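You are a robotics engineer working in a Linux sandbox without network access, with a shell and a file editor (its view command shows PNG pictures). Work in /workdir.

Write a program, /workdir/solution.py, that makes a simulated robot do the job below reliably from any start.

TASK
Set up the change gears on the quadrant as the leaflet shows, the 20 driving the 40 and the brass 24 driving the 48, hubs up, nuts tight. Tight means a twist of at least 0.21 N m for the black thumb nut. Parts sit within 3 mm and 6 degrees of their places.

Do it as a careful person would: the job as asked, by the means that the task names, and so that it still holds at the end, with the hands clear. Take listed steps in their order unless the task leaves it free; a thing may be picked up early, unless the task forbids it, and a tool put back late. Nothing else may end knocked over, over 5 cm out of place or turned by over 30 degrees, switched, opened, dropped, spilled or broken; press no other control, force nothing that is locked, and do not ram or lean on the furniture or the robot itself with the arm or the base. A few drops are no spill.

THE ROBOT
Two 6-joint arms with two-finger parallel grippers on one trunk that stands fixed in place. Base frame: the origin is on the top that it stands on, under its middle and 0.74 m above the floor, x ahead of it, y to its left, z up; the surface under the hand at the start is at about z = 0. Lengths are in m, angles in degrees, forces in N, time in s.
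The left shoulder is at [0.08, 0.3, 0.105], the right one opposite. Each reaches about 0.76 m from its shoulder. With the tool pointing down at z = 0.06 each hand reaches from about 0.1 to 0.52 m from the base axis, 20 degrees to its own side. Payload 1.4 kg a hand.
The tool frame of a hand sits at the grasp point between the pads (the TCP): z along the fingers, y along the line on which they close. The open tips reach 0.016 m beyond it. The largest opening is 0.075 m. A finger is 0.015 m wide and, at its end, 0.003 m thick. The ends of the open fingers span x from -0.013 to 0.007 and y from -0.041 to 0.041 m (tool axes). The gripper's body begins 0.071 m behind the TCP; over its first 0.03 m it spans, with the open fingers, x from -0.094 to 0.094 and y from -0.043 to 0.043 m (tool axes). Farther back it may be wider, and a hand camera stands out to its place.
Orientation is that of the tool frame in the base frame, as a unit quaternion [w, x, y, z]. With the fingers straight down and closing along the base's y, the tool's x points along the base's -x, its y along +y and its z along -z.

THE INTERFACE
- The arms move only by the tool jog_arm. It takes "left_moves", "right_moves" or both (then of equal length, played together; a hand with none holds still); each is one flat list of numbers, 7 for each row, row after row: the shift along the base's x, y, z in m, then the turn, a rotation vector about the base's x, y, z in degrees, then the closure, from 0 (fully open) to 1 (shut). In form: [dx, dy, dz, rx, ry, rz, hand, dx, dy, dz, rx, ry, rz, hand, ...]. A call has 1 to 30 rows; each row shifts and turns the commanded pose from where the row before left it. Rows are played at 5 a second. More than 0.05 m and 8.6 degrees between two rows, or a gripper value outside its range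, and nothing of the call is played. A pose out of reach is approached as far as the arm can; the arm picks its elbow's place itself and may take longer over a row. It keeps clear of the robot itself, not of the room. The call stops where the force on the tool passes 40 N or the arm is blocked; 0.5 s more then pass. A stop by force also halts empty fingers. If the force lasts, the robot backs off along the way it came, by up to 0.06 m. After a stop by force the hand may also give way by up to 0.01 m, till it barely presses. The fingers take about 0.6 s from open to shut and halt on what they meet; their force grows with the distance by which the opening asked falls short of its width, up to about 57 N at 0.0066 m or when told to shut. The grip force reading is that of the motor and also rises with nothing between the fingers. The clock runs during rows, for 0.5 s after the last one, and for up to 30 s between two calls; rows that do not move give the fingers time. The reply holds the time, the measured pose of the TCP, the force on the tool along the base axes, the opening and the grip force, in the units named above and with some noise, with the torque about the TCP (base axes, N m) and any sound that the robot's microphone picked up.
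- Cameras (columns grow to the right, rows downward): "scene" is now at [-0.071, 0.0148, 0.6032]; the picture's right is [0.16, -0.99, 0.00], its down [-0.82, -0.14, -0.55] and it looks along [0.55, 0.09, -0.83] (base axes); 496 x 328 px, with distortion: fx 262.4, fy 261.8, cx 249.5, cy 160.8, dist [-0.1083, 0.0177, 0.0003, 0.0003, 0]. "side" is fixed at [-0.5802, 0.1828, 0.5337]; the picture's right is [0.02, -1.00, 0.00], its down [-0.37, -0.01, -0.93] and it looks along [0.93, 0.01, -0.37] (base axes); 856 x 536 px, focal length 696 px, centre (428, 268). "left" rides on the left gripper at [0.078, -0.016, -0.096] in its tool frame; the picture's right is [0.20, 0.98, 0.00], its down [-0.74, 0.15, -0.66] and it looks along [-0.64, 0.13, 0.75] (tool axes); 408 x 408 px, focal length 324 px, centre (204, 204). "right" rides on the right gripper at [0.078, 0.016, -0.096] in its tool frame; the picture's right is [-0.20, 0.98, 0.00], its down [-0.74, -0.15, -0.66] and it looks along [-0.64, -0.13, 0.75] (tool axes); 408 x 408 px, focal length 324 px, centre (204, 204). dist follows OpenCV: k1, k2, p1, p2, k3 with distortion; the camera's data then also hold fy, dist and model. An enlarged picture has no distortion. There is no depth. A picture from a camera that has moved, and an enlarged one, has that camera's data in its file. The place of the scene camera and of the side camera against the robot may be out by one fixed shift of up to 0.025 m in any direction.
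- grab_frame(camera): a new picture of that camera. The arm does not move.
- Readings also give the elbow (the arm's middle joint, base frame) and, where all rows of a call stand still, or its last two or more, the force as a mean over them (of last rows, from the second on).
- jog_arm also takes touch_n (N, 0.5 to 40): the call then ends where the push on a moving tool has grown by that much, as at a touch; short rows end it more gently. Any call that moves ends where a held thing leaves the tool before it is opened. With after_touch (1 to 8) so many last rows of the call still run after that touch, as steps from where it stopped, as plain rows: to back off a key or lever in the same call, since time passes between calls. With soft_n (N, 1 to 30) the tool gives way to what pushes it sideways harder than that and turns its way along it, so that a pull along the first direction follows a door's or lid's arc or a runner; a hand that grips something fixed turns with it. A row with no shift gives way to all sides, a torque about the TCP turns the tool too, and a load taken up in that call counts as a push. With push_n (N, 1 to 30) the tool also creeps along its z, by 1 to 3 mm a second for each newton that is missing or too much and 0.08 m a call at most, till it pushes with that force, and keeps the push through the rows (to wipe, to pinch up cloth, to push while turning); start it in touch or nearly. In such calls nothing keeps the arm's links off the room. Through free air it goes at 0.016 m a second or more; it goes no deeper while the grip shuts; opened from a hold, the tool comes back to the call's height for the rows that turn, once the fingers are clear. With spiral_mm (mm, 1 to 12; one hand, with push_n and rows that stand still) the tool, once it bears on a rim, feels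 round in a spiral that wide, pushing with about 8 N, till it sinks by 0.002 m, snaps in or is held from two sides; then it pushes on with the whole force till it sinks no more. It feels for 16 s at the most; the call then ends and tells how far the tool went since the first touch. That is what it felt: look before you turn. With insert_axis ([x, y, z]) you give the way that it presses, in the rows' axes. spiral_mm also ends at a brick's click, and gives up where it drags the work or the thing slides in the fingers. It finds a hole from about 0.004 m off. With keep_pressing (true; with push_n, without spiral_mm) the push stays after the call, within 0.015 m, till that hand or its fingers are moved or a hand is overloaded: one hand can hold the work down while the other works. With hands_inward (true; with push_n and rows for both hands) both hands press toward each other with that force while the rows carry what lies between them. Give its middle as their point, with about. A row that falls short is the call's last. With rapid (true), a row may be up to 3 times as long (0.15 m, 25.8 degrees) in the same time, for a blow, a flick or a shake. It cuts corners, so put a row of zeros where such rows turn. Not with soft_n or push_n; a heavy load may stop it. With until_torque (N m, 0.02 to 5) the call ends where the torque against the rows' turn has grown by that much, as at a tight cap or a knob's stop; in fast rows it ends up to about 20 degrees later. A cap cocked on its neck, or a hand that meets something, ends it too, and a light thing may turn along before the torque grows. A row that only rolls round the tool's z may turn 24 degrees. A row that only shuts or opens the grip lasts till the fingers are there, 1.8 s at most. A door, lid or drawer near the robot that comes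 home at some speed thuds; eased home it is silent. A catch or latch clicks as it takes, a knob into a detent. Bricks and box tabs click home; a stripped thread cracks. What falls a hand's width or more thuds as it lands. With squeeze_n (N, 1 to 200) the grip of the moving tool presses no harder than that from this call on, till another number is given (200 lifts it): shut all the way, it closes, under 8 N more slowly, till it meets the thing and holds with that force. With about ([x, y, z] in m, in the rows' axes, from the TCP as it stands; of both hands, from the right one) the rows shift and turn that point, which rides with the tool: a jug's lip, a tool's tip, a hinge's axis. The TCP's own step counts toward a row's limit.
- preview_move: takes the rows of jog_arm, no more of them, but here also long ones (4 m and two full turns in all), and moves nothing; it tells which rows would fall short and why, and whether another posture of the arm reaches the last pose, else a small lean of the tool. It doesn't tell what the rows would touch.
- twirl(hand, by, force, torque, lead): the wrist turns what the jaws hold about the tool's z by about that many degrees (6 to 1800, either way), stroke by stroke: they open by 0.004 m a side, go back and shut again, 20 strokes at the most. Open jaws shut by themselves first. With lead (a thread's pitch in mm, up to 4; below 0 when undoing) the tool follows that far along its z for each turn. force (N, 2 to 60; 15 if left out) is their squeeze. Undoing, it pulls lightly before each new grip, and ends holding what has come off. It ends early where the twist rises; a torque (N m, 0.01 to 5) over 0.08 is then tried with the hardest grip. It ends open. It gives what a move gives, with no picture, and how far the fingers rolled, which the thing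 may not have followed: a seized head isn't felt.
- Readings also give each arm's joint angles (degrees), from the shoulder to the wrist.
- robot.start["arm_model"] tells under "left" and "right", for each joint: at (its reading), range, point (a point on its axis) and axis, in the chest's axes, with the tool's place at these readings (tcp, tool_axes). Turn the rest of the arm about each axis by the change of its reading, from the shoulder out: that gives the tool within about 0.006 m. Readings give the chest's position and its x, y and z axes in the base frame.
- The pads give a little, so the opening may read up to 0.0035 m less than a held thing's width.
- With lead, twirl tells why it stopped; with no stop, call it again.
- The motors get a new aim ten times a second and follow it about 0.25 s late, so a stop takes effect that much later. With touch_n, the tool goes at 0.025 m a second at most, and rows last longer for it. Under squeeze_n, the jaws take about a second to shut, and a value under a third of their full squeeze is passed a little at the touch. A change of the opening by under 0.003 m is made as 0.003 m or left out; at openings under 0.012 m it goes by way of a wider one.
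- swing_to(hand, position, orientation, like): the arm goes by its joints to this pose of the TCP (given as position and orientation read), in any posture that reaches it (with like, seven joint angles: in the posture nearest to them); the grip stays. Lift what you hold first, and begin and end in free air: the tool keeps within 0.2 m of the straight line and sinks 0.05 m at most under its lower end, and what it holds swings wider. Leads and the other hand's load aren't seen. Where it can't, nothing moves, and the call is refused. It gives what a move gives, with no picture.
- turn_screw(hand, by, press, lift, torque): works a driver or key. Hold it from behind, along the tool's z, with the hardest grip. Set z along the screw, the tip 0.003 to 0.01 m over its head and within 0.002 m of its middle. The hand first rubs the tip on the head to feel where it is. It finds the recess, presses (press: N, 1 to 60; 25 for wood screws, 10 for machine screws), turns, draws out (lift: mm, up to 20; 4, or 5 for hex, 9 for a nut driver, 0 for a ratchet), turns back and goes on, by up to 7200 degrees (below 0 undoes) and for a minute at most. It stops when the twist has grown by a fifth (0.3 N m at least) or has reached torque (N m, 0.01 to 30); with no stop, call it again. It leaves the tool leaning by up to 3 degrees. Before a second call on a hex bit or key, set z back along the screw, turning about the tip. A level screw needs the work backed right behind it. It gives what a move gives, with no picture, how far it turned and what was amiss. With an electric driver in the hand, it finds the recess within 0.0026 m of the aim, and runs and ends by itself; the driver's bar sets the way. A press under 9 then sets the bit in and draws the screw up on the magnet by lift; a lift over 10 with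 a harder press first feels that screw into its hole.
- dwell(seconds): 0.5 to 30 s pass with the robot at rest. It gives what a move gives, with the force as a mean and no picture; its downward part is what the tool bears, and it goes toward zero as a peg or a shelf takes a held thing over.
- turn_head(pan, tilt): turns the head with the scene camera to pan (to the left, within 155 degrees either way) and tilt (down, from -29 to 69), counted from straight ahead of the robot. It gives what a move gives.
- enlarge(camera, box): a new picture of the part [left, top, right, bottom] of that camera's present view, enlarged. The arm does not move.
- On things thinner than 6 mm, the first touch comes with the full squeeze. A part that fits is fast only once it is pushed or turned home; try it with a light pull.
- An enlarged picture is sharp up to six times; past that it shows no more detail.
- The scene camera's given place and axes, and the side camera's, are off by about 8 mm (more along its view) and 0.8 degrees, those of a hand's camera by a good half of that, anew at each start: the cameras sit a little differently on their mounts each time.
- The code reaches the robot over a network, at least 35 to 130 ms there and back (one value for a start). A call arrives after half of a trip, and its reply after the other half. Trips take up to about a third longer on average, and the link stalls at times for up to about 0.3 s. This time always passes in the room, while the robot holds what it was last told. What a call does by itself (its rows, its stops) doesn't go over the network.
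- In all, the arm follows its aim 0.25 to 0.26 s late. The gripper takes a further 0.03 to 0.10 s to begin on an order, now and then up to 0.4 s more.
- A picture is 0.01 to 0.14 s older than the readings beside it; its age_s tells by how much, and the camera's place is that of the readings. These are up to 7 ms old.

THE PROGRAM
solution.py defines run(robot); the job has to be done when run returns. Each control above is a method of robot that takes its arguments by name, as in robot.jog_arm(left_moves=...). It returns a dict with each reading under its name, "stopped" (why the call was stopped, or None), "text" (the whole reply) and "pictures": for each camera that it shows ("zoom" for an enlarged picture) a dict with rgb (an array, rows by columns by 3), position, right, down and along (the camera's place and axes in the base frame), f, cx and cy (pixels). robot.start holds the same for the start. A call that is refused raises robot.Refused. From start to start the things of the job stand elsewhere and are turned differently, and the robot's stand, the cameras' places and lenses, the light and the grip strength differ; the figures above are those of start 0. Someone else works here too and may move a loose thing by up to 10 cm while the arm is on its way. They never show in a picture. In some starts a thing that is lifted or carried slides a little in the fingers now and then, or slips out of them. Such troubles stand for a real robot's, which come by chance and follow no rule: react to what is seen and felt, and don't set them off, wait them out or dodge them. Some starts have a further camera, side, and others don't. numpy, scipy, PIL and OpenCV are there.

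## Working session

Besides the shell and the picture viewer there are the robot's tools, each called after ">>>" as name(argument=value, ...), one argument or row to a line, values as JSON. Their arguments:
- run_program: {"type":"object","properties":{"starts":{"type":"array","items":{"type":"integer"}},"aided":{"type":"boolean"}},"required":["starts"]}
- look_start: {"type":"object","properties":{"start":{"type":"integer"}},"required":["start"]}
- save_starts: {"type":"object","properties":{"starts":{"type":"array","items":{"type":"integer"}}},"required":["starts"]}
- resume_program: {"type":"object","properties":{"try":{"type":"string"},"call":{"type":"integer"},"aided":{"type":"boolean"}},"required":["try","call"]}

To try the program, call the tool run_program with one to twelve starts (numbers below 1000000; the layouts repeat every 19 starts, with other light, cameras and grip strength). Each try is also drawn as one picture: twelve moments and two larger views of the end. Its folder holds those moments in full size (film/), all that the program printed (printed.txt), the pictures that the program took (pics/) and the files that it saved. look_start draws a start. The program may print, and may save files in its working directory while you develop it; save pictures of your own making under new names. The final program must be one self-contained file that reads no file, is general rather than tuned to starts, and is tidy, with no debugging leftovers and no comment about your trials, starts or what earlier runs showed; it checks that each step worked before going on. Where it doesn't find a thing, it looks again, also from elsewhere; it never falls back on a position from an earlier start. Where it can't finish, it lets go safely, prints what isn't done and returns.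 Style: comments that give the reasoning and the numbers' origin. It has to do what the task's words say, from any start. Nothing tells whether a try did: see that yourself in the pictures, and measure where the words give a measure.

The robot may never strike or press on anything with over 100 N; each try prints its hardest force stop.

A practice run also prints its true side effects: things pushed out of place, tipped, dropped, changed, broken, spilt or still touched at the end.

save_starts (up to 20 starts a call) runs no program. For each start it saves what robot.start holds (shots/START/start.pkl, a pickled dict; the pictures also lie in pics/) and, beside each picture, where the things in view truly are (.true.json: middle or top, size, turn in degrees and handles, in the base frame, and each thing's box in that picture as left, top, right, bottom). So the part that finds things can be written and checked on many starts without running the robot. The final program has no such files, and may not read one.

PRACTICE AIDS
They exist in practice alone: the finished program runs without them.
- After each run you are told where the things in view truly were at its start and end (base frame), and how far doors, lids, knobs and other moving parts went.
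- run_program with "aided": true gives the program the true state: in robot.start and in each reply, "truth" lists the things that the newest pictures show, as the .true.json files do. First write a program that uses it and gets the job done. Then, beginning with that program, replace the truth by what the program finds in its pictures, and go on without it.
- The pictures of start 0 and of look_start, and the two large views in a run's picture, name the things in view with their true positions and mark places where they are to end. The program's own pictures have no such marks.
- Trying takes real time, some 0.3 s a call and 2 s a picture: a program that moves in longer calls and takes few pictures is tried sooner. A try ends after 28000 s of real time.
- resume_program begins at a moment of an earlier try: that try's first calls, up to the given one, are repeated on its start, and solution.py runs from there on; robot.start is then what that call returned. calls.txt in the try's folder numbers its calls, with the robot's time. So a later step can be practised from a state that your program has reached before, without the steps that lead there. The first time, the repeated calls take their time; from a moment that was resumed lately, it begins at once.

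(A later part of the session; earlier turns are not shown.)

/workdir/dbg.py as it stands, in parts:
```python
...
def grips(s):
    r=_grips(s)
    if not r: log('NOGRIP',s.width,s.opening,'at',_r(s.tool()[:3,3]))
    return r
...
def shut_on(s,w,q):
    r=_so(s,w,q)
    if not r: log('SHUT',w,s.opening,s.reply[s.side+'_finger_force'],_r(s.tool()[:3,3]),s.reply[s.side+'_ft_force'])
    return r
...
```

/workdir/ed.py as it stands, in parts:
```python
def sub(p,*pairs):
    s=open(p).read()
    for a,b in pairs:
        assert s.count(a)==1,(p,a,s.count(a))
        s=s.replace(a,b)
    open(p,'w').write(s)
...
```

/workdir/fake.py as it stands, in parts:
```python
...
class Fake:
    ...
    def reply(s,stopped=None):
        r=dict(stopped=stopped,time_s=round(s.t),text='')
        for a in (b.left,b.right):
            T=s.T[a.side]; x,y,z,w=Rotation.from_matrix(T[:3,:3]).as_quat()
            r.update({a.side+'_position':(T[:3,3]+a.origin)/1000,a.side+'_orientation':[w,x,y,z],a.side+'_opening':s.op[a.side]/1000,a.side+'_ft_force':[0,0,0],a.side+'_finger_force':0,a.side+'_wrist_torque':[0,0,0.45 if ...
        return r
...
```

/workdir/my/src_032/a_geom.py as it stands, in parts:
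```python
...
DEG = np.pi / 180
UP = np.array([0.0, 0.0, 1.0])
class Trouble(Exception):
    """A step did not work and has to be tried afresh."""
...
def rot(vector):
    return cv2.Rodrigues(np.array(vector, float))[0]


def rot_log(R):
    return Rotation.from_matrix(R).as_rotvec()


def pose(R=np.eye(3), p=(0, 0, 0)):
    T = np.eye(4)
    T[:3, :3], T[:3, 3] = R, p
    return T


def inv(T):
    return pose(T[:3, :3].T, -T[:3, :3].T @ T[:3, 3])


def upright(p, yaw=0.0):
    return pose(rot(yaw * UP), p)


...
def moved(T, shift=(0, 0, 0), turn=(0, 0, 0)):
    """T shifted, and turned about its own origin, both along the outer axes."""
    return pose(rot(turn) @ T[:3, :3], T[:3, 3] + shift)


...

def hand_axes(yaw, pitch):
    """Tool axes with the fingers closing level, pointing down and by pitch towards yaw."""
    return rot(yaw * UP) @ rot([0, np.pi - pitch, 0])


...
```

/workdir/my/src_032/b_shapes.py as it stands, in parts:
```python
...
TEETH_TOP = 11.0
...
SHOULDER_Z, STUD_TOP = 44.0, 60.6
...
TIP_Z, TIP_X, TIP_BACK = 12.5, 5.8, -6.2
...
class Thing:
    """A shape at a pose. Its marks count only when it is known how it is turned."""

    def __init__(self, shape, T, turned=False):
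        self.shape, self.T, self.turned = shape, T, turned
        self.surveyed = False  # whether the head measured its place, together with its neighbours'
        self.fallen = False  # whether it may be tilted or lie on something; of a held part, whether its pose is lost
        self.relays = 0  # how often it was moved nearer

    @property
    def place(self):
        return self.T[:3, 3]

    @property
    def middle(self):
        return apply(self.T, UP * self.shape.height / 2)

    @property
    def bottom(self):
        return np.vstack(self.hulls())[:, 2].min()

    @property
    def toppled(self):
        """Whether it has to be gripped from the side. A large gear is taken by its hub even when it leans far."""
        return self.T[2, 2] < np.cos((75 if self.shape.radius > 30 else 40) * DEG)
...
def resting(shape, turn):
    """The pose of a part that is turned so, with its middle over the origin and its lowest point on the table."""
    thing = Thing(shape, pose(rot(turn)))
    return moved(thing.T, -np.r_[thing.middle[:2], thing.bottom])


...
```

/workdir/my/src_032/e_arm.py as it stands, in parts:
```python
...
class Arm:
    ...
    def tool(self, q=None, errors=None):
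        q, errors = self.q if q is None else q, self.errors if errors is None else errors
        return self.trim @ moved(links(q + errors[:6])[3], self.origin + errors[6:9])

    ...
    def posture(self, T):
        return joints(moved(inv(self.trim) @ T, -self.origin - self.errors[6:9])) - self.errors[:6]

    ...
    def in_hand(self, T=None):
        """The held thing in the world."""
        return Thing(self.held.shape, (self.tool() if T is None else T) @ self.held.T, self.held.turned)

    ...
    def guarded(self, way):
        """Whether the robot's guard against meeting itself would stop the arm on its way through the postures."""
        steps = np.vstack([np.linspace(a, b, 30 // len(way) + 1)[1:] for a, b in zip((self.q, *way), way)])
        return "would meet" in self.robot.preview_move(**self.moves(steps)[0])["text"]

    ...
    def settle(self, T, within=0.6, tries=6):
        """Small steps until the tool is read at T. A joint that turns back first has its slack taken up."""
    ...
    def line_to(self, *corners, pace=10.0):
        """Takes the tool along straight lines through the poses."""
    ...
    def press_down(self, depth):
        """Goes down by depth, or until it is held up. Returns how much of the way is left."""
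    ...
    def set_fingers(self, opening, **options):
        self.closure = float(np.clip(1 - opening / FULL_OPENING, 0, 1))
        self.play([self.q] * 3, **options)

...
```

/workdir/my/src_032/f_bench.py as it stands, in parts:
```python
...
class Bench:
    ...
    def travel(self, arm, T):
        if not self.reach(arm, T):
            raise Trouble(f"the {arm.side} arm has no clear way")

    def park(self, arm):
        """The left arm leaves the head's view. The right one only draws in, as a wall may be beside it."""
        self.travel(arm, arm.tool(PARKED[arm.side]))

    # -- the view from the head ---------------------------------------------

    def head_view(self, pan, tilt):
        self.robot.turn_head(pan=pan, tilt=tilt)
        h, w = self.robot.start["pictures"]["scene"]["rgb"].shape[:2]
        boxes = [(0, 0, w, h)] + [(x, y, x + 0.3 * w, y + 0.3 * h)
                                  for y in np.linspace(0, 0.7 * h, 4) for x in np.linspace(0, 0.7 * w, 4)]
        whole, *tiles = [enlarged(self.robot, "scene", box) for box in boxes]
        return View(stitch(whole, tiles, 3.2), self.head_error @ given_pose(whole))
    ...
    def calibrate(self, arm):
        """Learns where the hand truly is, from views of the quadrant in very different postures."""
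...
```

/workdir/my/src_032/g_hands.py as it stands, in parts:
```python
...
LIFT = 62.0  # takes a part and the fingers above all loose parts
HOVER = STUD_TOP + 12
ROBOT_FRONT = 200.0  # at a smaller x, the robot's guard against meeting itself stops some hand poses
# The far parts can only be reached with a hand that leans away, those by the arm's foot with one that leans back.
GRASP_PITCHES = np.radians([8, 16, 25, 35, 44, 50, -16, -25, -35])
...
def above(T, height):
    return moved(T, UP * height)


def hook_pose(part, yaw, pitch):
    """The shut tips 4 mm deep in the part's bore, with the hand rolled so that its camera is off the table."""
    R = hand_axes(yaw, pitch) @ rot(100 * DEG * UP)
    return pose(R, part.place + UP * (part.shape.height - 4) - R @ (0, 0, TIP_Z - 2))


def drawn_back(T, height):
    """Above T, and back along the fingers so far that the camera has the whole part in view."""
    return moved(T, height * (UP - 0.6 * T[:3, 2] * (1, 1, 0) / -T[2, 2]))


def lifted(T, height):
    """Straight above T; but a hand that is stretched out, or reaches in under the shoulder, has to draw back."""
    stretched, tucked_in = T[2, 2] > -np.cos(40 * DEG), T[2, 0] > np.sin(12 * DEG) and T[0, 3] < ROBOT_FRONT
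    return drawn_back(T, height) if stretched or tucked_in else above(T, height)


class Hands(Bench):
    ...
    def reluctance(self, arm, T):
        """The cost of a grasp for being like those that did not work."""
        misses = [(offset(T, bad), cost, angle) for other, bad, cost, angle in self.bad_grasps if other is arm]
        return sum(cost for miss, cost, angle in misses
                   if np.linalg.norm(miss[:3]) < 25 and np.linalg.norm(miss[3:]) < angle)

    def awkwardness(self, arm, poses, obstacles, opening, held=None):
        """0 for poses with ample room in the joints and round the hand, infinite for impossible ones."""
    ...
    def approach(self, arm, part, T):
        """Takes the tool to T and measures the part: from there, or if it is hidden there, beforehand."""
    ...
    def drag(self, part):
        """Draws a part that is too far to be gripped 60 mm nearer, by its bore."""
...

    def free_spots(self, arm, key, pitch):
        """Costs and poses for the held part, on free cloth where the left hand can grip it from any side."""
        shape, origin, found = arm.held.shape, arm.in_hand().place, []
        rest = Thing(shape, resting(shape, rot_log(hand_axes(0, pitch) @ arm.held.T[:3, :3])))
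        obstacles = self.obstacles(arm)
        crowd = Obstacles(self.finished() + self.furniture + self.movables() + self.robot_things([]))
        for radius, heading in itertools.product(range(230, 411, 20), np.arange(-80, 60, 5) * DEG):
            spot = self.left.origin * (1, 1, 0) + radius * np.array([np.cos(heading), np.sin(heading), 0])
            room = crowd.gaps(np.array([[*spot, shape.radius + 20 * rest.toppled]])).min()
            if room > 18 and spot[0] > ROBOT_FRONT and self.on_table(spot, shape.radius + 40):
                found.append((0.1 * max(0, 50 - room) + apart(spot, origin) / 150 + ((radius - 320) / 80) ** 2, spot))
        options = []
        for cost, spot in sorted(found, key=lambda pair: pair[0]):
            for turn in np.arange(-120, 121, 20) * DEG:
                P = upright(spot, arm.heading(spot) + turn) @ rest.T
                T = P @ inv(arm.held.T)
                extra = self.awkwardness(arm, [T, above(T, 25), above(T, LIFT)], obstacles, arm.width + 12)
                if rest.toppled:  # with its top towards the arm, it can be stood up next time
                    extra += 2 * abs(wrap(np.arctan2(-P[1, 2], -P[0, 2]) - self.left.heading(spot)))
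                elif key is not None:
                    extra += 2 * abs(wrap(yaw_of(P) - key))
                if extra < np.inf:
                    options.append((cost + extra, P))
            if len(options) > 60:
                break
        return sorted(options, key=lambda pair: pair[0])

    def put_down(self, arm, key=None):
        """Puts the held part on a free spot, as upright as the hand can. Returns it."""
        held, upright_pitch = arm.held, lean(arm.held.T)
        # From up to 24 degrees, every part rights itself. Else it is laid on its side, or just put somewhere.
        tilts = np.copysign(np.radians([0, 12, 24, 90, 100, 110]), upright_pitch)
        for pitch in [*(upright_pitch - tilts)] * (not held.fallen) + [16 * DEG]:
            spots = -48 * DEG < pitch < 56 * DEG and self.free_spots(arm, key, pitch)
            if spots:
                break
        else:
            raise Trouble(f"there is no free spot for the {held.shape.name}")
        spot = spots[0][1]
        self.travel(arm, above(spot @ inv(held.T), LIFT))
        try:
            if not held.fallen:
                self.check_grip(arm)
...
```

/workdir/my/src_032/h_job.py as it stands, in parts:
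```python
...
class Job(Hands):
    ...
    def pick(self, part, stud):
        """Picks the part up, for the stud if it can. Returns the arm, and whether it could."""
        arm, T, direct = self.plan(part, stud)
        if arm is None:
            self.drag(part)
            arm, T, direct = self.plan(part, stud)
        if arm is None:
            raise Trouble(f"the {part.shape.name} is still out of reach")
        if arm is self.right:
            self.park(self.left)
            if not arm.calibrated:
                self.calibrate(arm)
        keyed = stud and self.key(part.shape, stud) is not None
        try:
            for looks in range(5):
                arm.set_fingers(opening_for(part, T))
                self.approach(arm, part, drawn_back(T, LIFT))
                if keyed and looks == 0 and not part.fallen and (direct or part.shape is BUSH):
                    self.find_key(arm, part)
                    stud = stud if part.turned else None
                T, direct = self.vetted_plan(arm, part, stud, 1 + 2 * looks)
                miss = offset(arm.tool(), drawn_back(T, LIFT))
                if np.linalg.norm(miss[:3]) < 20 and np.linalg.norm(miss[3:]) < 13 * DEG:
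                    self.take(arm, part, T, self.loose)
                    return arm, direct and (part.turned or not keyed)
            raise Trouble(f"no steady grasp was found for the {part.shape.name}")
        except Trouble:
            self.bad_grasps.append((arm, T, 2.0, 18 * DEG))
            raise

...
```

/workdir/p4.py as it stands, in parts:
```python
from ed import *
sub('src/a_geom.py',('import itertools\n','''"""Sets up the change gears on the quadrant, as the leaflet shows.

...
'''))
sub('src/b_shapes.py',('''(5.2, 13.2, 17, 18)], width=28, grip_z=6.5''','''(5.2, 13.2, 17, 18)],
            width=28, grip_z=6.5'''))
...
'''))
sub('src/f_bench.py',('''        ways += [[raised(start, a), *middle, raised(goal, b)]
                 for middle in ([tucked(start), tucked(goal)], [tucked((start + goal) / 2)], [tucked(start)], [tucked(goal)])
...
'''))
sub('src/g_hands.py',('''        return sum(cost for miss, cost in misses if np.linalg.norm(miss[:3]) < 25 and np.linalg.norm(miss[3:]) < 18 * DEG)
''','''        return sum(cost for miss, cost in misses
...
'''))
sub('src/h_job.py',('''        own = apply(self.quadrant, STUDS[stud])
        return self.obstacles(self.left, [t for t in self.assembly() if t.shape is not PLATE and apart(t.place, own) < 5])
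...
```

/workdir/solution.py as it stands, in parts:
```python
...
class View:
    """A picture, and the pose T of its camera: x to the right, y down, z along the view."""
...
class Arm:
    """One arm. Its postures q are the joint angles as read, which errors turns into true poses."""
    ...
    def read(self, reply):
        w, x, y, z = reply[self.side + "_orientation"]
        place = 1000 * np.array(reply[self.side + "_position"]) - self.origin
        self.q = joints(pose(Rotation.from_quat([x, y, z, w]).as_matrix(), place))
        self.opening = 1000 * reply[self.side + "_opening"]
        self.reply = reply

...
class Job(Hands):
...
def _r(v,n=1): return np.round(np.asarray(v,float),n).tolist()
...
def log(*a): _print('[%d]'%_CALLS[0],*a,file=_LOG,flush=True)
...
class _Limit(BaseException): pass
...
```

```bash
cd /workdir && cat > e_flip.py <<'EOF'
from ed import *
G='src/g_hands.py'
sub(G,
('''def hook_pose(part, yaw, pitch):
    """The shut tips 4 mm deep in the part's bore, with the hand rolled so that its camera is off the table."""
    R = hand_axes(yaw, pitch) @ rot(100 * DEG * UP)
    return pose(R, part.place + UP * (part.shape.height - 4) - R @ (0, 0, TIP_Z - 2))
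''',
'''def hook_pose(part, yaw, pitch):
    """The shut tips 4 mm deep in the part's bore, with the hand rolled so that its camera is off the table."""
    R = hand_axes(yaw, pitch, 100 * DEG)
    return pose(R, part.middle + UP * (part.shape.height / 2 - 4) - R @ (0, 0, TIP_Z - 2))


def rim_poses(part, yaw, pitch, roll):
    """For a gear on its hub: one finger above the other, 20 mm short of the rim, and with the lower one under it."""
    R, ahead = hand_axes(yaw, pitch, roll), rot(yaw * UP)[:, 0]
    # The teeth are 9 mm above the table, so the finger goes in until its face has risen by 6 mm from its 3 mm tip.
    tip = part.middle * (1, 1, 0) + 3 * UP + (6 * np.tan(pitch) - part.shape.radius) * ahead
    T = pose(R, tip + R @ (0, np.sign(R[2, 1]) * RIM_OPENING / 2, -TIP_Z))
    return moved(T, -20 * ahead), T
'''),
('''HOVER = STUD_TOP + 12
''','''HOVER = STUD_TOP + 12
RIM_OPENING = 30.0  # takes the upper finger over a gear that lies on its hub
'''),
('''    def free_spots(self, arm, key, pitch):
        """Costs and poses for the held part, on free cloth where the left hand can grip it from any side."""
        shape, origin, found = arm.held.shape, arm.in_hand().place, []
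        rest = Thing(shape, resting(shape, rot_log(hand_axes(0, pitch) @ arm.held.T[:3, :3])))
''','''    def turn_over(self, part):
        """Turns a gear over that lies on its hub and is too wide for the fingers. Returns whether there is a way."""
        options = []
        for arm in (self.left, self.right):
            obstacles = self.obstacles(arm, [part])
            for axes in itertools.product(np.arange(0, 360, 10) * DEG, np.radians([60, 52, 45]), np.radians([-90, 90])):
                short, T = rim_poses(part, *axes)
                poses = [T, short, above(short, 25), drawn_back(T, LIFT), above(T, LIFT), above(T, 2 * LIFT)]
                cost = self.awkwardness(arm, poses, obstacles, RIM_OPENING) + self.reluctance(arm, T)
                options.append((cost + 3 * (arm is self.right) - axes[1] / (5 * DEG), arm, axes))
        cost, arm, axes = min(options, key=lambda option: option[0])
        if cost == np.inf:
            return False
        self.bad_grasps.append((arm, rim_poses(part, *axes)[1], 4.0, 18 * DEG))  # a second try takes another way
        self.call_up(arm)
        arm.set_fingers(RIM_OPENING)
        self.approach(arm, part, drawn_back(rim_poses(part, *axes)[1], LIFT))
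        if part.on_hub:
            self.take_by_rim(arm, part, *rim_poses(part, *axes))
            self.lay_flat(arm, part, -axes[2])
        self.stand_down(arm)
        return True

    def take_by_rim(self, arm, part, short, T):
        """Sets the lower finger on the table at short, slides it under the gear to T, grips and lifts."""
        if arm.guarded([arm.posture(P) for P in (above(short, 25), short, T, above(T, 2 * LIFT))]):
            raise Trouble(f"the {arm.side} hand is too near the robot to turn the {part.shape.name} over")
        arm.line_to(above(short, 25))
        arm.settle(above(short, 25), 1.5, 3)
        T = above(T, arm.press_down(25 + 8) - 8)
        arm.line_to(T, pace=4)
        arm.settle(T, 1.5, 2)
        # The gear only comes to lie flat between the pads as it is lifted.
        arm.set_fingers(0, squeeze_n=part.shape.squeeze)
        hub = -np.sign(T[2, 1])  # the side of the tool's y on which the hub is; the pads overlap the rim by 12 mm
        grip = pose(rot([-hub * np.pi / 2, 0, 0]), (0, -hub * TEETH_TOP / 2, TIP_Z - 12 + part.shape.radius))
        arm.held = Thing(part.shape, grip)
        arm.held.fallen = True
        self.loose.remove(part)
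        arm.line_to(above(T, LIFT), above(T, 2 * LIFT), pace=6)
        if not arm.shut_on(TEETH_TOP, part.shape.squeeze):
            raise Trouble(f"the fingers did not get hold of the {part.shape.name}'s rim")

    def lay_flat(self, arm, part, roll):
        """Stands the gear's far rim on the table, with the hand rolled so that the hub is up, and lets it down."""
        spots = self.free_spots(arm, None, hand_axes(0, 48 * DEG, roll))
        if not spots:
            raise Trouble(f"there is no free spot for the {part.shape.name}")
        T = spots[0][1] @ inv(arm.held.T)
        self.travel(arm, above(T, LIFT))
        arm.settle(above(T, LIFT), 3, 2)
        arm.line_to(above(T, 25))
        arm.press_down(25 + 12)
        if not arm.grips():
            raise Trouble(f"the {part.shape.name} has slipped while it was turned over")
        part.T, arm.held = upright(arm.in_hand().middle * (1, 1, 0)), None
        self.loose.append(part)
        # The lower finger lets the near rim down as it opens, and is then drawn out from under it.
        arm.set_fingers(60)
        clear = moved(arm.tool(), -50 * T[:3, 2] * (1, 1, 0))
        arm.line_to(clear, above(clear, LIFT), pace=6)

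    def free_spots(self, arm, key, axes):
        """Costs and poses for the held part, on free cloth where the left hand can grip it from any side."""
        shape, origin, found = arm.held.shape, arm.in_hand().place, []
        rest = Thing(shape, resting(shape, rot_log(axes @ arm.held.T[:3, :3])))
'''),
('''self.free_spots(arm, key, pitch)
''','''self.free_spots(arm, key, hand_axes(0, pitch))
'''))
sub('src/a_geom.py',
('''def hand_axes(yaw, pitch):
    """Tool axes with the fingers closing level, pointing down and by pitch towards yaw."""
    return rot(yaw * UP) @ rot([0, np.pi - pitch, 0])
''','''def hand_axes(yaw, pitch, roll=0.0):
    """Tool axes with the fingers pointing down and by pitch towards yaw. Without a roll, they close level."""
    return rot(yaw * UP) @ rot([0, np.pi - pitch, 0]) @ rot(roll * UP)
'''))
sub('src/b_shapes.py',
('''    @property
    def width(self):
''','''    @property
    def on_hub(self):
        """Whether it is a gear that lies upside down on the table."""
        return self.shape.teeth and self.T[2, 2] < -np.cos(12 * DEG) and self.bottom < 3

    @property
    def width(self):
'''))
sub('src/f_bench.py',
('''    # -- the view from the head ---''','''    def call_up(self, arm):
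        """The right arm needs the left one out of its way, and is only calibrated when it is first needed."""
        if arm is self.right:
            self.park(self.left)
            if not arm.calibrated:
                self.calibrate(arm)

    def stand_down(self, arm):
        if arm is self.right:
            self.park(arm)

    # -- the view from the head ---'''))
sub('src/h_job.py',
('''            self.drag(part)
''','''            if not (part.on_hub and self.turn_over(part)):
                self.drag(part)
'''),
('''        if arm is self.right:
            self.park(self.left)
            if not arm.calibrated:
                self.calibrate(arm)
''','''        self.call_up(arm)
'''),
('''        if arm is self.right:
            self.park(arm)
''','''        self.stand_down(arm)
'''))
EOF
python3 e_flip.py && cat dbg.py rs.sh exp11.py && cat runs/032_start303/log.txt | grep -n "\[40[0-9]\]" | cut -c1-200 | head
```

```text
# ======== development wrapper ========
import time as _time, pickle as _pickle, traceback as _tb
_PV=[0,0]; _N=[0]; _R=[None]; _CALLS=[0]
def _r(v,n=1): return np.round(np.asarray(v,float),n).tolist()
def _o(A,B): return _r(offset(A,B)*[1,1,1,57.3,57.3,57.3])
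_LOG=open('log.txt','w')
_print=print
def log(*a): _print('[%d]'%_CALLS[0],*a,file=_LOG,flush=True)
class _Robot:
    def __init__(s,r): s._r=r; s.start=r.start; s.Refused=r.Refused; s.truth={}
    def __getattr__(s,n):
        f=getattr(s._r,n)
        def g(**k):
            _CALLS[0]+=1; t0=_time.time(); r=f(**k)
            if r.get('stopped'): log('STOPPED',n,r['stopped'])
            if 'truth' in r: s.truth=r['truth']
            t=r.get('text','')
            if n=='preview_move':
                _PV[0]+=1; _PV[1]+=_time.time()-t0
                if 'short' in t or 'meet' in t or _PV[0]%50==1: log('PREVIEW',_PV[0],round(_PV[1]),t[:300].replace('\n',' '))
            elif n=='jog_arm' and ('short' in t or 'meet' in t or 'reach' in t): log('SHORT',[l[:200] for l in t.split('\n') if 'short' in l or 'meet' in l or 'reach' in l])
            for l in t.split('\n'):
                if 'sound' in l.lower() or 'hear' in l.lower(): log('TEXT',l[:200])
            return r
        return g
def _draw(v,things,tag):
    im=(255*(v.rgb[:,:,::-1]/255.)**.6).astype(np.uint8); k=2 if im.shape[1]<600 else 1
    im[cv2.morphologyEx(v.covered,cv2.MORPH_GRADIENT,np.ones((2,2)))>0]=(255,0,255)
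    im=cv2.resize(im,None,fx=k,fy=k,interpolation=cv2.INTER_CUBIC)
    if things:
        u,n=v.project(visible_edges(things,v.eye,v.others))
        for p in u[v.shows(u)]: cv2.circle(im,tuple((((p+.5)*k-.5)*16).astype(int)),12,(255,255,0),-1,cv2.LINE_AA,4)
    _N[0]+=1; cv2.imwrite('v%03d_%s.jpg'%(_N[0],tag),im,[1,85]); return _N[0]
_VIEWS=[]
_locate=locate
def locate(view,things,T,sigma,turns=(0.0,)):
    t0=_time.time(); f=_locate(view,things,T,sigma,turns); name=things[0].shape.name.split()[0]
    n=_draw(view,[Thing(t.shape,f.seeming@inv(T)@t.T,t.turned) for t in things],name) if name!='fingers' else 0
    if KEEP and view.rgb.shape[1]<600: _VIEWS.append((n,_CALLS[0],view.rgb,view.f,view.centre,view.T.copy(),view.covered,[(t.shape.name,t.T,t.turned) for t in things],T,sigma,f.seeming))
    log('  v%d'%n,name,'share %.2f'%f.share,_o(T,f.T),'sd',_r(np.sqrt(np.diag(f.covariance))*[1,1,1,57,57,57]),'rng %.1f'%(np.linalg.norm(f.seeming[:3,3]-view.eye)-np.linalg.norm(f.T[:3,3]-view.eye)),'%.1fs'%(_time.time()-t0))
    return f
def _wrap(cls,name,after=None,before=None):
    f=getattr(cls,name)
    def g(s,*a,**k):
        if before: log(name,before(s,*a,**k))
        try: r=f(s,*a,**k)
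        except Trouble as e: log(name,'TROUBLE',e); raise
        if after: log(name,'->',after(s,r,*a,**k))
        return r
    setattr(cls,name,g)
def _stock(s,r,view,afresh=True):
    _draw(view,s.loose,'stock'); return [(t.shape.name[:3]+'*'*int(t.fallen),*_r(t.place[:2],0)) for t in s.loose]
_wrap(Bench,'take_stock',_stock)
_wrap(Bench,'calibrate',lambda s,r,arm:(arm.side,_r(arm.errors[:6]/DEG),_r(arm.errors[6:12]),_r(arm.errors[12:]/DEG,2),'resid',[_o(seen,inv(arm.tool(q)@arm.mount())@T) for q,T,seen,w in arm.sights if q is not None]))
KEEP=False

_wrap(Job,'plan',lambda s,r,part,stud,*a:None if r[0] is None else (part.shape.name,_r(part.place),round(yaw_of(part.T)/DEG),part.turned,r[0].side,'direct',r[2],'q',_r(r[0].posture(r[1])/DEG,0),'pitch',round(np.arccos(-r[1][2,2])/DEG),'lean',round(lean(inv(r[1])@part.T)/DEG)))
_wrap(Job,'take',lambda s,r,arm,part,T,st:('opening',round(arm.opening,1),'held',_r(arm.held.place),'tilt',round(np.arccos(-arm.held.T[2,2])/DEG,1)))
_wrap(Job,'inspect',lambda s,r,stud,*a:(stud,r and round(float(r),1),[round(yaw_of(t.T)/DEG,1) for t in s.stacks[stud]]))
_wrap(Job,'put_down',lambda s,r,*a:(_r(r.place),round(yaw_of(r.T)/DEG),'tilt',_tilt(r.T),r.fallen))
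_wrap(Job,'mount',lambda s,r,stud:'done',lambda s,stud:(s.left.held.shape.name,stud))
_wrap(Job,'take_aim',lambda s,r,arm,stud,T:(_o(s.stud_pose(stud,44,0),arm.trim@s.stud_pose(stud,44,0)),'q',_r(arm.q/DEG,0)))
_wrap(Arm,'wiggle',lambda s,r,*a:(_r(s.in_hand().place),s.reply[s.side+'_ft_force']))
_wrap(Arm,'press_down',lambda s,r,d:('depth %.1f left %.1f'%(d,r),_r(s.in_hand().place) if s.held else _r(s.tool()[:3,3]),s.reply[s.side+'_ft_force']))
_key_yaw=key_yaw
def key_yaw(view,thing,others=(),**k):
    y=_key_yaw(view,thing,others,**k); yaws=yaw_of(thing.T)+np.linspace(0,2*np.pi,thing.shape.teeth or 240,endpoint=False); sc=key_scores(view,thing,others,yaws); b=yaws[sc.argmax()]
    log('  key',None if y is None else round(wrap(y)/DEG,1),'best %.0f %.2f rival %.2f az %.0f'%(wrap(b)/DEG,sc.max(),sc[np.abs(wrap(yaws-b))>25*DEG].max(),wrap(b-np.arctan2(*(view.eye-thing.place)[1::-1]))/DEG)); return y

def _tilt(T): return round(np.arccos(np.clip(T[2,2],-1,1))/DEG)
def _true(s,shape):
    return [(_r(1000*np.array(t['centre']),0),t.get('tilt')) for t in getattr(s.robot,'truth',None) or [] if {'bush':'bush','spacer':'spacer','nut':'nut','washer':'washer'}.get(shape.name,'tooth') in t['name'] and (t.get('tilt',0)>3 or 0.026<t['centre'][2])]
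_wrap(Job,'measure_fallen',lambda s,r,arm,part,*a:(r,part.shape.name,_r(part.middle,0),'tilt',_tilt(part.T),'bottom',_r(part.bottom,0),part.fallen,'true',_true(s,part.shape)))
_wrap(Job,'survey',lambda s,r,turn:(turn,_r(r,0)))
_wrap(Job,'examine',lambda s,r,arm,part:('trim',_r(apply(arm.trim,part.place)-part.place)))
import io as _io, base64 as _b64, zlib as _zl
_SH={s.name:s for s in list(globals().values()) if isinstance(s,Shape)}
class _P(_pickle.Pickler):
    def persistent_id(s,o):
        if isinstance(o,Shape): return o.name
        if isinstance(o,_Robot): return 'robot'
        if isinstance(o,type) and o.__name__ in('Job','Arm','Thing'): return 'cls'+o.__name__
def checkpoint(b):
    f=_io.BytesIO()
    for a in (b.left,b.right): a.reply={k:v for k,v in a.reply.items() if k!='pictures'}
    st=dict(b.robot.start); st['pictures']={k:dict(v,rgb=np.zeros_like(v['rgb'])) for k,v in st['pictures'].items()}
    _P(f).dump((b,st,_CALLS[0])); open('state_%04d.b64'%_CALLS[0],'wb').write(_b64.b64encode(_zl.compress(f.getvalue())))
def restore(robot,text):
    class U(_pickle.Unpickler):
        def persistent_load(s,i): return robot if i=='robot' else globals()[i[3:]] if i.startswith('cls') else _SH[i]
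    b,robot.start,_CALLS[0]=U(_io.BytesIO(_zl.decompress(_b64.b64decode(text)))).load()
    if not hasattr(b,'bad_grasps'):
        b.bad_grasps=[]; b.keys_seen={s for s in STUDS if b.stacks[s]}; b.left.calibrated=True; b.right.calibrated=False; b.left.expected_errors=np.zeros(15); b.right.errors=b.right.expected_errors=np.r_[np.zeros(6),b.left.errors[6:9],np.zeros(6)]
    if not hasattr(b,'drops'):
        b.drops=[]; b.left.width=b.right.width=0
        for t in b.movables()+b.furniture+b.assembly(): t.fallen=False
    if not hasattr(b,'doubted'): b.doubted=[]
    return b
STATE=None
class _Limit(BaseException): pass
_grips=Arm.grips
def grips(s):
    r=_grips(s)
    if not r: log('NOGRIP',s.width,s.opening,'at',_r(s.tool()[:3,3]))
    return r
Arm.grips=grips
_wrap(Job,'drag',lambda s,r,part:(_r(part.place),_r(s.left.q/DEG,0)))

_wrap(Job,'start_nut',lambda s,r,stud:round(s.stacks[stud][-1].place[2]-COLLAR_Z,1),lambda s,stud:stud)
_wrap(Job,'stroke',lambda s,r,grip,stud,*a,**k:(round(r,1),_r((s.left.tool()@grip)[:3,3]-s.stud_pose(stud,0,0)[:3,3]),s.left.twist(),s.left.reply['left_finger_force']))
_wrap(Job,'tighten',lambda s,r,nut:(r,s.left.twist(),'friction',_r(np.median(s.idle_twists),2)))
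_wrap(Job,'free_hand',lambda s,r,arm:arm.side,lambda s,arm:(arm.side,_r(arm.tool()[:3,3]),arm.held and arm.held.shape.name,arm.opening))
_wrap(Job,'relay',None,lambda s,arm,part,*a:(arm.side,part.shape.name))
_cg=Job.check_grip
def check_grip(s,arm):
    a=arm.held.T.copy(); _cg(s,arm); o=offset(a,arm.held.T)*[1,1,1,57.3,57.3,57.3]
    if np.abs(o).max()>2.5: log('SLID',arm.held.shape.name,_r(o))
Job.check_grip=check_grip
_step=Job.step
def step(s,shape,stud,level):
    log('=====',shape.name,stud,'t',s.left.reply.get('time_s')); checkpoint(s); _step(s,shape,stud,level)
Job.step=step
import sys as _sys
def print(*a):
    log('PRINT',*a); _print(*a); e=_sys.exc_info()[1]
    if e is not None and not isinstance(e,Trouble): log(_tb.format_exc())
_run=run
def run(robot):
    robot=_Robot(robot)
    try:
        if not STATE: return _run(robot)
        b=restore(robot,STATE)
        for shape,stud in STEPS[b.done:]:
            b.insist(b.step,shape,stud,[x for x in STEPS[:b.done] if x[1]==stud].__len__()); b.done+=1
        b.withdraw()
    except BaseException: log(_tb.format_exc()); _print(_tb.format_exc()[-200:])
_so=Arm.shut_on
def shut_on(s,w,q):
    r=_so(s,w,q)
    if not r: log('SHUT',w,s.opening,s.reply[s.side+'_finger_force'],_r(s.tool()[:3,3]),s.reply[s.side+'_ft_force'])
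    return r
Arm.shut_on=shut_on
_rec=Job.recover
def recover(s):
    if s.left.reply['time_s']>LIMIT: raise _Limit('time limit of the test')
    _rec(s)
Job.recover=recover
_sa=Job.search_at
def search_at(s,spots,*a):
    for spot in spots:
        if s.left.reply['time_s']>LIMIT: raise _Limit('time limit of the test')
        _sa(s,[spot],*a)
Job.search_at=search_at
LIMIT=4000
#!/bin/bash
# rs.sh run call exp.py : development build that resumes from a checkpoint
cd /workdir; ./mk.sh $3; echo "STATE='$(cat runs/$1/state_$(printf %04d $2).b64)'" >> solution.py
# washers and nuts dropped over the gears
_rng=np.random.default_rng(); _slipped={}
_ta=Job.take_aim
def take_aim(s,arm,stud,T):
    if arm.held.shape in (WASHER,NUT) and not _slipped.get(s.done) and _rng.random()<0.6:
        _slipped[s.done]=1; a=_rng.uniform(0,6.28); at=_rng.choice(['B','C','C'])
        d=apply(s.quadrant,STUDS[at])-apply(s.quadrant,STUDS[stud])+_rng.uniform(22,38)*np.array([np.cos(a),np.sin(a),0])
        s.travel(arm,moved(T,d+4*UP)); arm.set_fingers(arm.width+7)
        log('INJECT',arm.held.shape.name,_r(arm.in_hand().place,0),'quadrant',_r(apply(inv(s.quadrant),arm.in_hand().place),0))
        raise Trouble('injected slip')
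    _ta(s,arm,stud,T)
Job.take_aim=take_aim
_sg=sightings_on_gears
def sightings_on_gears(*a):
    global locate
    keep,locate=locate,_locate
    try: r=_sg(*a)
    finally: locate=keep
    log('  ongears',[(round(float(s),2),_r(t.middle,0)) for s,t in r]); return r
202:[402]   v88 40-tooth share 0.15 [-3.9, -5.2, 4.1, 0.3, -1.4, 3.6] sd [0.5, 0.1, 0.9, 0.2, 0.2, 0.1] rng -0.3 0.5s
203:[402]   v89 40-tooth share 0.38 [-8.1, -4.7, 9.9, 0.2, -0.2, 3.7] sd [0.5, 0.0, 0.8, 0.1, 0.1, 0.0] rng -0.2 0.8s
204:[402]   v90 40-tooth share 0.09 [-1.1, -2.2, -0.3, -11.9, -7.1, 1.6] sd [0.5, 0.1, 0.7, 0.2, 0.3, 0.1] rng -0.0 0.4s
205:[402]   v91 40-tooth share 0.38 [4.4, 1.8, -24.7, 0.2, -0.2, -5.3] sd [0.5, 0.0, 0.8, 0.1, 0.1, 0.0] rng 0.3 0.8s
206:[402]   v92 40-tooth share 0.08 [-4.8, 0.2, 8.0, 6.8, -11.1, -0.3] sd [0.4, 0.1, 0.5, 0.3, 0.3, 0.1] rng -0.2 0.8s
207:[402]   v93 40-tooth share 0.64 [4.4, 1.8, -33.9, 0.2, -0.2, 3.7] sd [0.4, 0.0, 0.6, 0.1, 0.1, 0.0] rng 0.3 0.9s
208:[402]   v94 40-tooth share 0.16 [1.3, 0.4, -0.3, -3.5, 7.1, 8.1] sd [0.4, 0.1, 0.7, 0.3, 0.3, 0.2] rng 0.0 0.4s
209:[402]   v95 40-tooth share 0.17 [4.2, 0.1, -5.9, 0.2, 2.6, -0.2] sd [0.4, 0.1, 0.7, 0.4, 0.4, 0.2] rng 0.1 1.0s
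210:[402]   v96 40-tooth share 0.14 [0.4, -0.9, 0.2, -3.1, 5.4, 1.7] sd [0.4, 0.1, 0.7, 0.3, 0.4, 0.2] rng 0.0 0.5s
211:[402]   v97 40-tooth share 0.15 [5.1, -0.3, -8.1, -4.5, 1.9, 0.2] sd [0.4, 0.1, 0.7, 0.4, 0.4, 0.2] rng 0.1 1.9s
```

```bash
cd /workdir && python3 - <<'EOF'
from ed import *
sub('src/g_hands.py',
('''        arm.held = Thing(part.shape, grip)
        arm.held.fallen = True
        self.loose.remove(part)
        arm.line_to(above(T, LIFT), above(T, 2 * LIFT), pace=6)
        if not arm.shut_on(TEETH_TOP, part.shape.squeeze):
''','''        arm.held, arm.width = Thing(part.shape, grip), TEETH_TOP - 1.5  # the pads give that much
        arm.held.fallen = True
        self.loose.remove(part)
        arm.line_to(above(T, 2 * LIFT), pace=6)
        if not arm.grips():
'''))
EOF
grep -h "take ->" runs/032_start266/log.txt | cut -c1-100 | head -12
cat > exp12.py <<'EOF'
# watches the turning over
def _snap(s,arm,tag):
    v=View(s.robot.grab_frame(camera=arm.side)["pictures"][arm.side],arm.tool()@arm.mount())
    _N[0]+=1; cv2.imwrite('s%03d_%s.jpg'%(_N[0],tag),v.rgb[:,:,::-1].astype(np.uint8))
    log('SNAP',_N[0],tag,_r(arm.tool()[:3,3]),'q',_r(arm.q/DEG,0),'open',arm.opening,arm.reply[arm.side+'_ft_force'],[(_r(1000*np.array(t['centre']),0),t.get('tilt')) for t in getattr(s.robot,'truth',None) or [] if '40' in t['name']])
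_J=[None]; _WATCH=[False]
_sf=Arm.set_fingers
def set_fingers(a,o,**k):
    if _WATCH[0]: _snap(_J[0],a,'before%d'%o)
    _sf(a,o,**k)
    if _WATCH[0]: _snap(_J[0],a,'after%d'%o)
Arm.set_fingers=set_fingers
_tr=Job.take_by_rim
def take_by_rim(s,arm,part,short,T):
    _J[0]=s; _WATCH[0]=True; log('take_by_rim',arm.side,_r(part.middle),_r(T[:3,3]),_r(arm.posture(T)/DEG,0))
    try: _tr(s,arm,part,short,T)
    finally: _WATCH[0]=False; _snap(s,arm,'lifted')
Job.take_by_rim=take_by_rim
_lf=Job.lay_flat
def lay_flat(s,arm,part,roll):
    _WATCH[0]=True
    try: _lf(s,arm,part,roll)
    finally: _WATCH[0]=False; _snap(s,arm,'laid'); log('laid',_r(part.middle))
Job.lay_flat=lay_flat
_mo=Job.mount
def mount(s,stud):
    _mo(s,stud); raise _Limit('enough')
Job.mount=mount
LIMIT=1600
EOF
grep -n "=====" runs/032_start303/log.txt | head -12; ./rs.sh 032_start303 403 exp12.py; python3 -c "import ast;ast.parse(open('solution.py').read())"
```

```text
[79] take -> ('opening', 17.4, 'held', [0.7, -0.2, 34.4], 'tilt', np.float64(8.0))
[132] take -> ('opening', 17.0, 'held', [2.0, 0.1, 32.2], 'tilt', np.float64(8.0))
[181] take -> ('opening', 17.4, 'held', [2.0, 0.2, 31.4], 'tilt', np.float64(7.3))
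[234] take -> ('opening', 30.0, 'held', [8.1, 0.0, 25.4], 'tilt', np.float64(25.3))
[269] take -> ('opening', 30.3, 'held', [0.7, -0.1, 25.1], 'tilt', np.float64(8.1))
[336] take -> ('opening', 31.1, 'held', [3.3, -0.0, 20.1], 'tilt', np.float64(16.1))
[427] take -> ('opening', 30.7, 'held', [1.6, -0.0, 25.7], 'tilt', np.float64(8.0))
[497] take -> ('opening', 31.1, 'held', [4.9, -0.1, 19.1], 'tilt', np.float64(25.2))
[553] take -> ('opening', 30.7, 'held', [6.8, -0.2, 25.3], 'tilt', np.float64(24.7))
[619] take -> ('opening', 30.7, 'held', [3.3, -0.1, 26.3], 'tilt', np.float64(14.8))
[678] take -> ('opening', 27.0, 'held', [0.5, -0.3, 16.4], 'tilt', np.float64(8.4))
[718] take -> ('opening', 27.0, 'held', [-2.0, 0.1, 11.0], 'tilt', np.float64(7.5))
17:[47] ===== bush A t 93.8
40:[102] ===== bush B t 179.7
62:[147] ===== bush C t 261.3
103:[203] ===== 20-tooth gear A t 376.6
131:[261] ===== spacer C t 475.3
159:[322] ===== 40-tooth gear B t 588.3
195:[390] ===== 40-tooth gear B t 697.7
224:[403] ===== 40-tooth gear B t 754.1
254:[433] ===== 40-tooth gear B t 880.2
269:[465] ===== 40-tooth gear B t 929.6
298:[478] ===== 40-tooth gear B t 984.9
311:[506] ===== 40-tooth gear B t 1014.7
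```

```bash
cd /workdir && sed -i 's/TEETH_TOP - 1.5  # the pads give that much/TEETH_TOP - 0.5  # the pads give that much/' src/g_hands.py && ./rs.sh 032_start303 403 exp12.py
```

```text
(no output)
```

>>> resume_program(
  try="032_start303",
  call=403,
  aided=true,
)

```text
start 303: the program ran to its end; ended at 1190 s after 214 calls; force stops 0; side effects: none; picture: runs/033_start303/film.png
truly, at the start (base frame, m): keyed bush middle [0.407, 0.308, 0.022], turned -105.0 degrees; gear washer middle [0.183, 0.078, 0.023], turned -126.0 degrees; keyed bush middle [0.454, 0.256, 0.022], turned -64.0 degrees; gear washer middle [0.155, 0.039, 0.023], turned -126.0 degrees; keyed bush middle [0.485, 0.601, 0.022], turned -48.0 degrees; gear washer middle [0.127, 0.0, 0.023], turned -126.0 degrees; twenty tooth gear middle [0.422, 0.498, 0.01], turned -44.0 degrees; forty tooth gear middle [0.534, 0.42, 0.01], turned 66.0 degrees; twenty-four tooth gear middle [0.27, 0.345, 0.01], turned 144.0 degrees; forty-eight tooth gear middle [0.339, 0.019, 0.01], turned 52.0 degrees; red gear spacer middle [0.134, 0.141, 0.01], turned -37.0 degrees; red gear spacer middle [0.25, -0.077, 0.01], turned -24.0 degrees; black thumb nut middle [0.467, 0.199, 0.009], turned -30.0 degrees; black thumb nut middle [0.118, 0.225, 0.009], turned 167.0 degrees; black thumb nut middle [0.253, -0.291, 0.009], turned -174.0 degrees; thirty-two tooth gear middle [0.651, 0.311, 0.01], turned -132.0 degrees
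truly, at the end (base frame, m): keyed bush middle [0.385, 0.229, 0.056], turned 165.0 degrees; gear washer middle [0.183, 0.078, 0.023], turned -126.0 degrees; keyed bush middle [0.332, 0.198, 0.056], turned 168.0 degrees; gear washer middle [0.155, 0.039, 0.023], turned -126.0 degrees; keyed bush middle [0.293, 0.137, 0.056], turned 151.0 degrees; gear washer middle [0.127, 0.0, 0.023], turned -126.0 degrees; twenty tooth gear middle [0.385, 0.229, 0.048], turned 163.0 degrees; forty tooth gear middle [0.332, 0.199, 0.048], turned 167.0 degrees; twenty-four tooth gear middle [0.27, 0.345, 0.01], turned 144.0 degrees; forty-eight tooth gear middle [0.339, 0.019, 0.01], turned 52.0 degrees; red gear spacer middle [0.293, 0.138, 0.048], turned 152.0 degrees; red gear spacer middle [0.25, -0.077, 0.01], turned -24.0 degrees; black thumb nut middle [0.467, 0.199, 0.009], turned -30.0 degrees; black thumb nut middle [0.118, 0.225, 0.009], turned 167.0 degrees; black thumb nut middle [0.253, -0.291, 0.009], turned -174.0 degrees; peg strip middle [0.155, 0.039, 0.012], turned -126.0 degrees
Trouble: the left arm stopped in row 16 (left hand): the held thing left the tool; the commanded pose is now the measured one
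Trouble: the 40-tooth gear did not sit right on stud B
~~~~~~~~~~~~~~~~~~~~~~~~~~~~~~~~~~~~~~~~~~~~~^^^^^^
  File "solution.py", line 2592, in mount
    _mo(s,stud); raise _Limit('enough')
                 ^^^^^^^^^^^^^^^^^^^^^^
<run_path>._Limit: enough
```

```bash
cd /workdir && grep -v "  v[0-9]" runs/033_start303/log.txt | cut -c1-260 | head -80; ls runs/033_start303/ | grep "^s[0-9]"
```

```text
[403] ===== 40-tooth gear B t 754.1
[405] PREVIEW 1 0 every row is in reach
[408]   key 169.7 best 170 0.69 rival 0.34 az 10
[408] inspect -> ('B', -0.1, [np.float64(169.7)])
[408] plan -> None
[414] measure_fallen -> (True, '40-tooth gear', [274.0, 259.0, 10.0], 'tilt', 178, 'bottom', 0.0, True, 'true', [([385.0, 228.0, 48.0], 0), ([292.0, 275.0, 10.0], 180)])
[414] examine -> ('trim', [-1.9, 0.6, 3.0])
[414] take_by_rim left [274.1, 258.7, 10.4] [242.0, 270.4, 22.4] [38.0, -36.0, 167.0, 21.0, 39.0, -42.0]
[425] press_down -> ('depth 33.0 left 10.2', [226.1, 276.7, 24.0], [0.9, 0.7, 0.3])
[430] SNAP 20 before0 [242.5, 271.4, 24.1] q [37.0, -37.0, 166.0, 22.0, 38.0, -42.0] open 29.5 [-2.2, 1.2, 3.6] []
[432] SNAP 21 after0 [240.2, 266.3, 26.3] q [38.0, -37.0, 166.0, 23.0, 40.0, -42.0] open 20.299999999999997 [-11.3, 5.2, 7.3] []
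[436] SNAP 22 lifted [234.1, 271.8, 128.4] q [36.0, -42.0, 141.0, 55.0, 34.0, -43.0] open 10.9 [-0.4, 0.4, -4.5] []
[451] press_down -> ('depth 37.0 left 12.7', [382.2, 356.4, 33.1], [-1.2, 0.3, -3.1])
[452] SNAP 23 before60 [382.1, 327.6, 64.9] q [-11.0, 32.0, 91.0, 69.0, -46.0, -18.0] open 10.9 [-1.2, 0.3, -3.1] []
[454] SNAP 24 after60 [382.7, 328.4, 66.4] q [-11.0, 32.0, 91.0, 69.0, -47.0, -17.0] open 60.0 [0.2, 0.6, -2.2] []
[456] SHORT ['left hand out of reach, approached as far as the arm can: row 21 (row 21: joint 4 at its end (1 is at the shoulder); short by 0.003 m and 0.0 degrees)']
[457] SNAP 25 laid [381.9, 296.4, 124.8] q [-16.0, 33.0, 77.0, 88.0, -47.0, -25.0] open 59.8 [-2.5, 1.2, -1.5] []
[457] laid [382.2, 362.9, 10.0]
[457] plan -> ('40-tooth gear', [382.2, 362.9, 0.0], 0, False, 'left', 'direct', False, 'q', [15.0, 20.0, 103.0, 48.0, 2.0, 2.0], 'pitch', 8, 'lean', 8)
[462]   key 121.2 best 121 0.56 rival 0.22 az -81
[462] measure_fallen -> (True, '40-tooth gear', [388.0, 366.0, 10.0], 'tilt', 0, 'bottom', 0.0, False, 'true', [([385.0, 228.0, 48.0], 0)])
[462] examine -> ('trim', [0.0, 0.0, -2.7])
[462] plan -> ('40-tooth gear', [387.5, 366.4, 0.0], 121, True, 'left', 'direct', True, 'q', [14.0, 21.0, 101.0, 50.0, 5.0, 21.0], 'pitch', 8, 'lean', 8)
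[468]   key 120.9 best 121 0.54 rival 0.21 az -60
[468] examine -> ('trim', [0.0, 0.0, -2.6])
[468] plan -> ('40-tooth gear', [388.0, 365.1, 0.0], 121, True, 'left', 'direct', True, 'q', [14.0, 21.0, 101.0, 50.0, 5.0, 21.0], 'pitch', 8, 'lean', 8)
[480] take -> ('opening', 30.4, 'held', [0.9, 0.1, 25.6], 'tilt', np.float64(8.3))
[480] mount ('40-tooth gear', 'B')
[488] STOPPED jog_arm stopped in row 16 (left hand): the held thing left the tool; the commanded pose is now the measured one
[488] take_aim TROUBLE the left arm stopped in row 16 (left hand): the held thing left the tool; the commanded pose is now the measured one
[488] mount TROUBLE the left arm stopped in row 16 (left hand): the held thing left the tool; the commanded pose is now the measured one
[488] PRINT Trouble: the left arm stopped in row 16 (left hand): the held thing left the tool; the commanded pose is now the measured one
[488] free_hand ('left', [316.5, 178.3, 137.5], '40-tooth gear', 0.0)
[489] NOGRIP 30.4 0.0 at [316.6, 178.3, 137.5]
[490] free_hand -> left
[512] take_stock -> [('was', 140.0, 22.0), ('was', 111.0, -17.0), ('was', 168.0, 61.0), ('nut', 234.0, -310.0), ('48-', 324.0, -0.0), ('32-', 642.0, 291.0), ('spa', 234.0, -95.0), ('24-', 259.0, 330.0), ('nut', 456.0, 180.0), ('nut', 105.0, 210.0)]
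[512] survey -> ((12, 57), [])
[512] ===== 40-tooth gear B t 985.0
[527]   key None best 158 0.35 rival 0.31 az 69
[540]   key None best 173 0.39 rival 0.36 az -93
[540] inspect -> ('B', 7.6, [np.float64(169.7), np.float64(168.3)])
[553] SLID 40-tooth gear [-3.1, 0.4, -0.4, -1.6, -3.5, 1.1]
[553] take -> ('opening', 30.6, 'held', [-1.5, 0.4, 25.5], 'tilt', np.float64(4.8))
[553] PRINT Trouble: the 40-tooth gear did not sit right on stud B
[553] free_hand ('left', [311.5, 181.2, 134.5], '40-tooth gear', 30.599999999999998)
[572] press_down -> ('depth 57.0 left 12.8', [389.3, 329.5, 2.2], [-0.4, 0.3, -1.8])
[574] put_down -> ([389.3, 329.5, 0.0], -163, 'tilt', 0, np.False_)
[574] free_hand -> left
[574] ===== 40-tooth gear B t 1106.7
[580]   key 168.2 best 168 0.70 rival 0.33 az 9
[580] inspect -> ('B', -0.5, [np.float64(168.2)])
[580] plan -> ('40-tooth gear', [389.3, 329.5, 0.0], -163, False, 'left', 'direct', True, 'q', [9.0, 21.0, 102.0, 49.0, 2.0, 3.0], 'pitch', 8, 'lean', 8)
[585]   key -162.9 best -163 0.57 rival 0.17 az 2
[585] examine -> ('trim', [0.0, 0.0, -2.0])
[585] plan -> ('40-tooth gear', [388.1, 330.1, 0.0], -163, True, 'left', 'direct', True, 'q', [9.0, 20.0, 103.0, 49.0, 4.0, 12.0], 'pitch', 8, 'lean', 8)
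[596] take -> ('opening', 30.4, 'held', [0.4, 0.1, 25.6], 'tilt', np.float64(8.3))
[596] mount ('40-tooth gear', 'B')
[601] take_aim -> ([-2.0, -0.1, -1.9, 0.1, 0.2, 0.6], 'q', [-20.0, 4.0, 97.0, 69.0, 4.0, 13.0])
[611] press_down -> ('depth 32.1 left 0.5', [318.3, 179.2, 52.0], [-1.4, -0.3, -3.9])
[615] press_down -> ('depth 13.5 left 0.2', [317.8, 178.6, 38.2], [-3.0, 2.0, -2.2])
[617] mount -> done
[617] Traceback (most recent call last):
  File "solution.py", line 2545, in run
    b.insist(b.step,shape,stud,[x for x in STEPS[:b.done] if x[1]==stud].__len__()); b.done+=1
    ~~~~~~~~^^^^^^^^^^^^^^^^^^^^^^^^^^^^^^^^^^^^^^^^^^^^^^^^^^^^^^^^^^^^^^^^^^^^^^^
  File "solution.py", line 2377, in insist
    return action(*arguments)
  File "solution.py", line 2532, in step
    log('=====',shape.name,stud,'t',s.left.reply.get('time_s')); checkpoint(s); _step(s,shape,stud,level)
                                                                                ~~~~~^^^^^^^^^^^^^^^^^^^^
  File "solution.py", line 2319, in step
    (self.start_nut if shape is NUT else self.mount)(stud)
    ~~~~~~~~~~~~~~~~~~~~~~~~~~~~~~~~~~~~~~~~~~~~~~~~^^^^^^
  File "solution.py", line 2592, in mount
    _mo(s,stud); raise _Limit('enough')
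                 ^^^^^^^^^^^^^^^^^^^^^^
<run_path>._Limit: enough

s020_before0.jpg
s021_after0.jpg
s022_lifted.jpg
s023_before60.jpg
s024_after60.jpg
s025_laid.jpg
```

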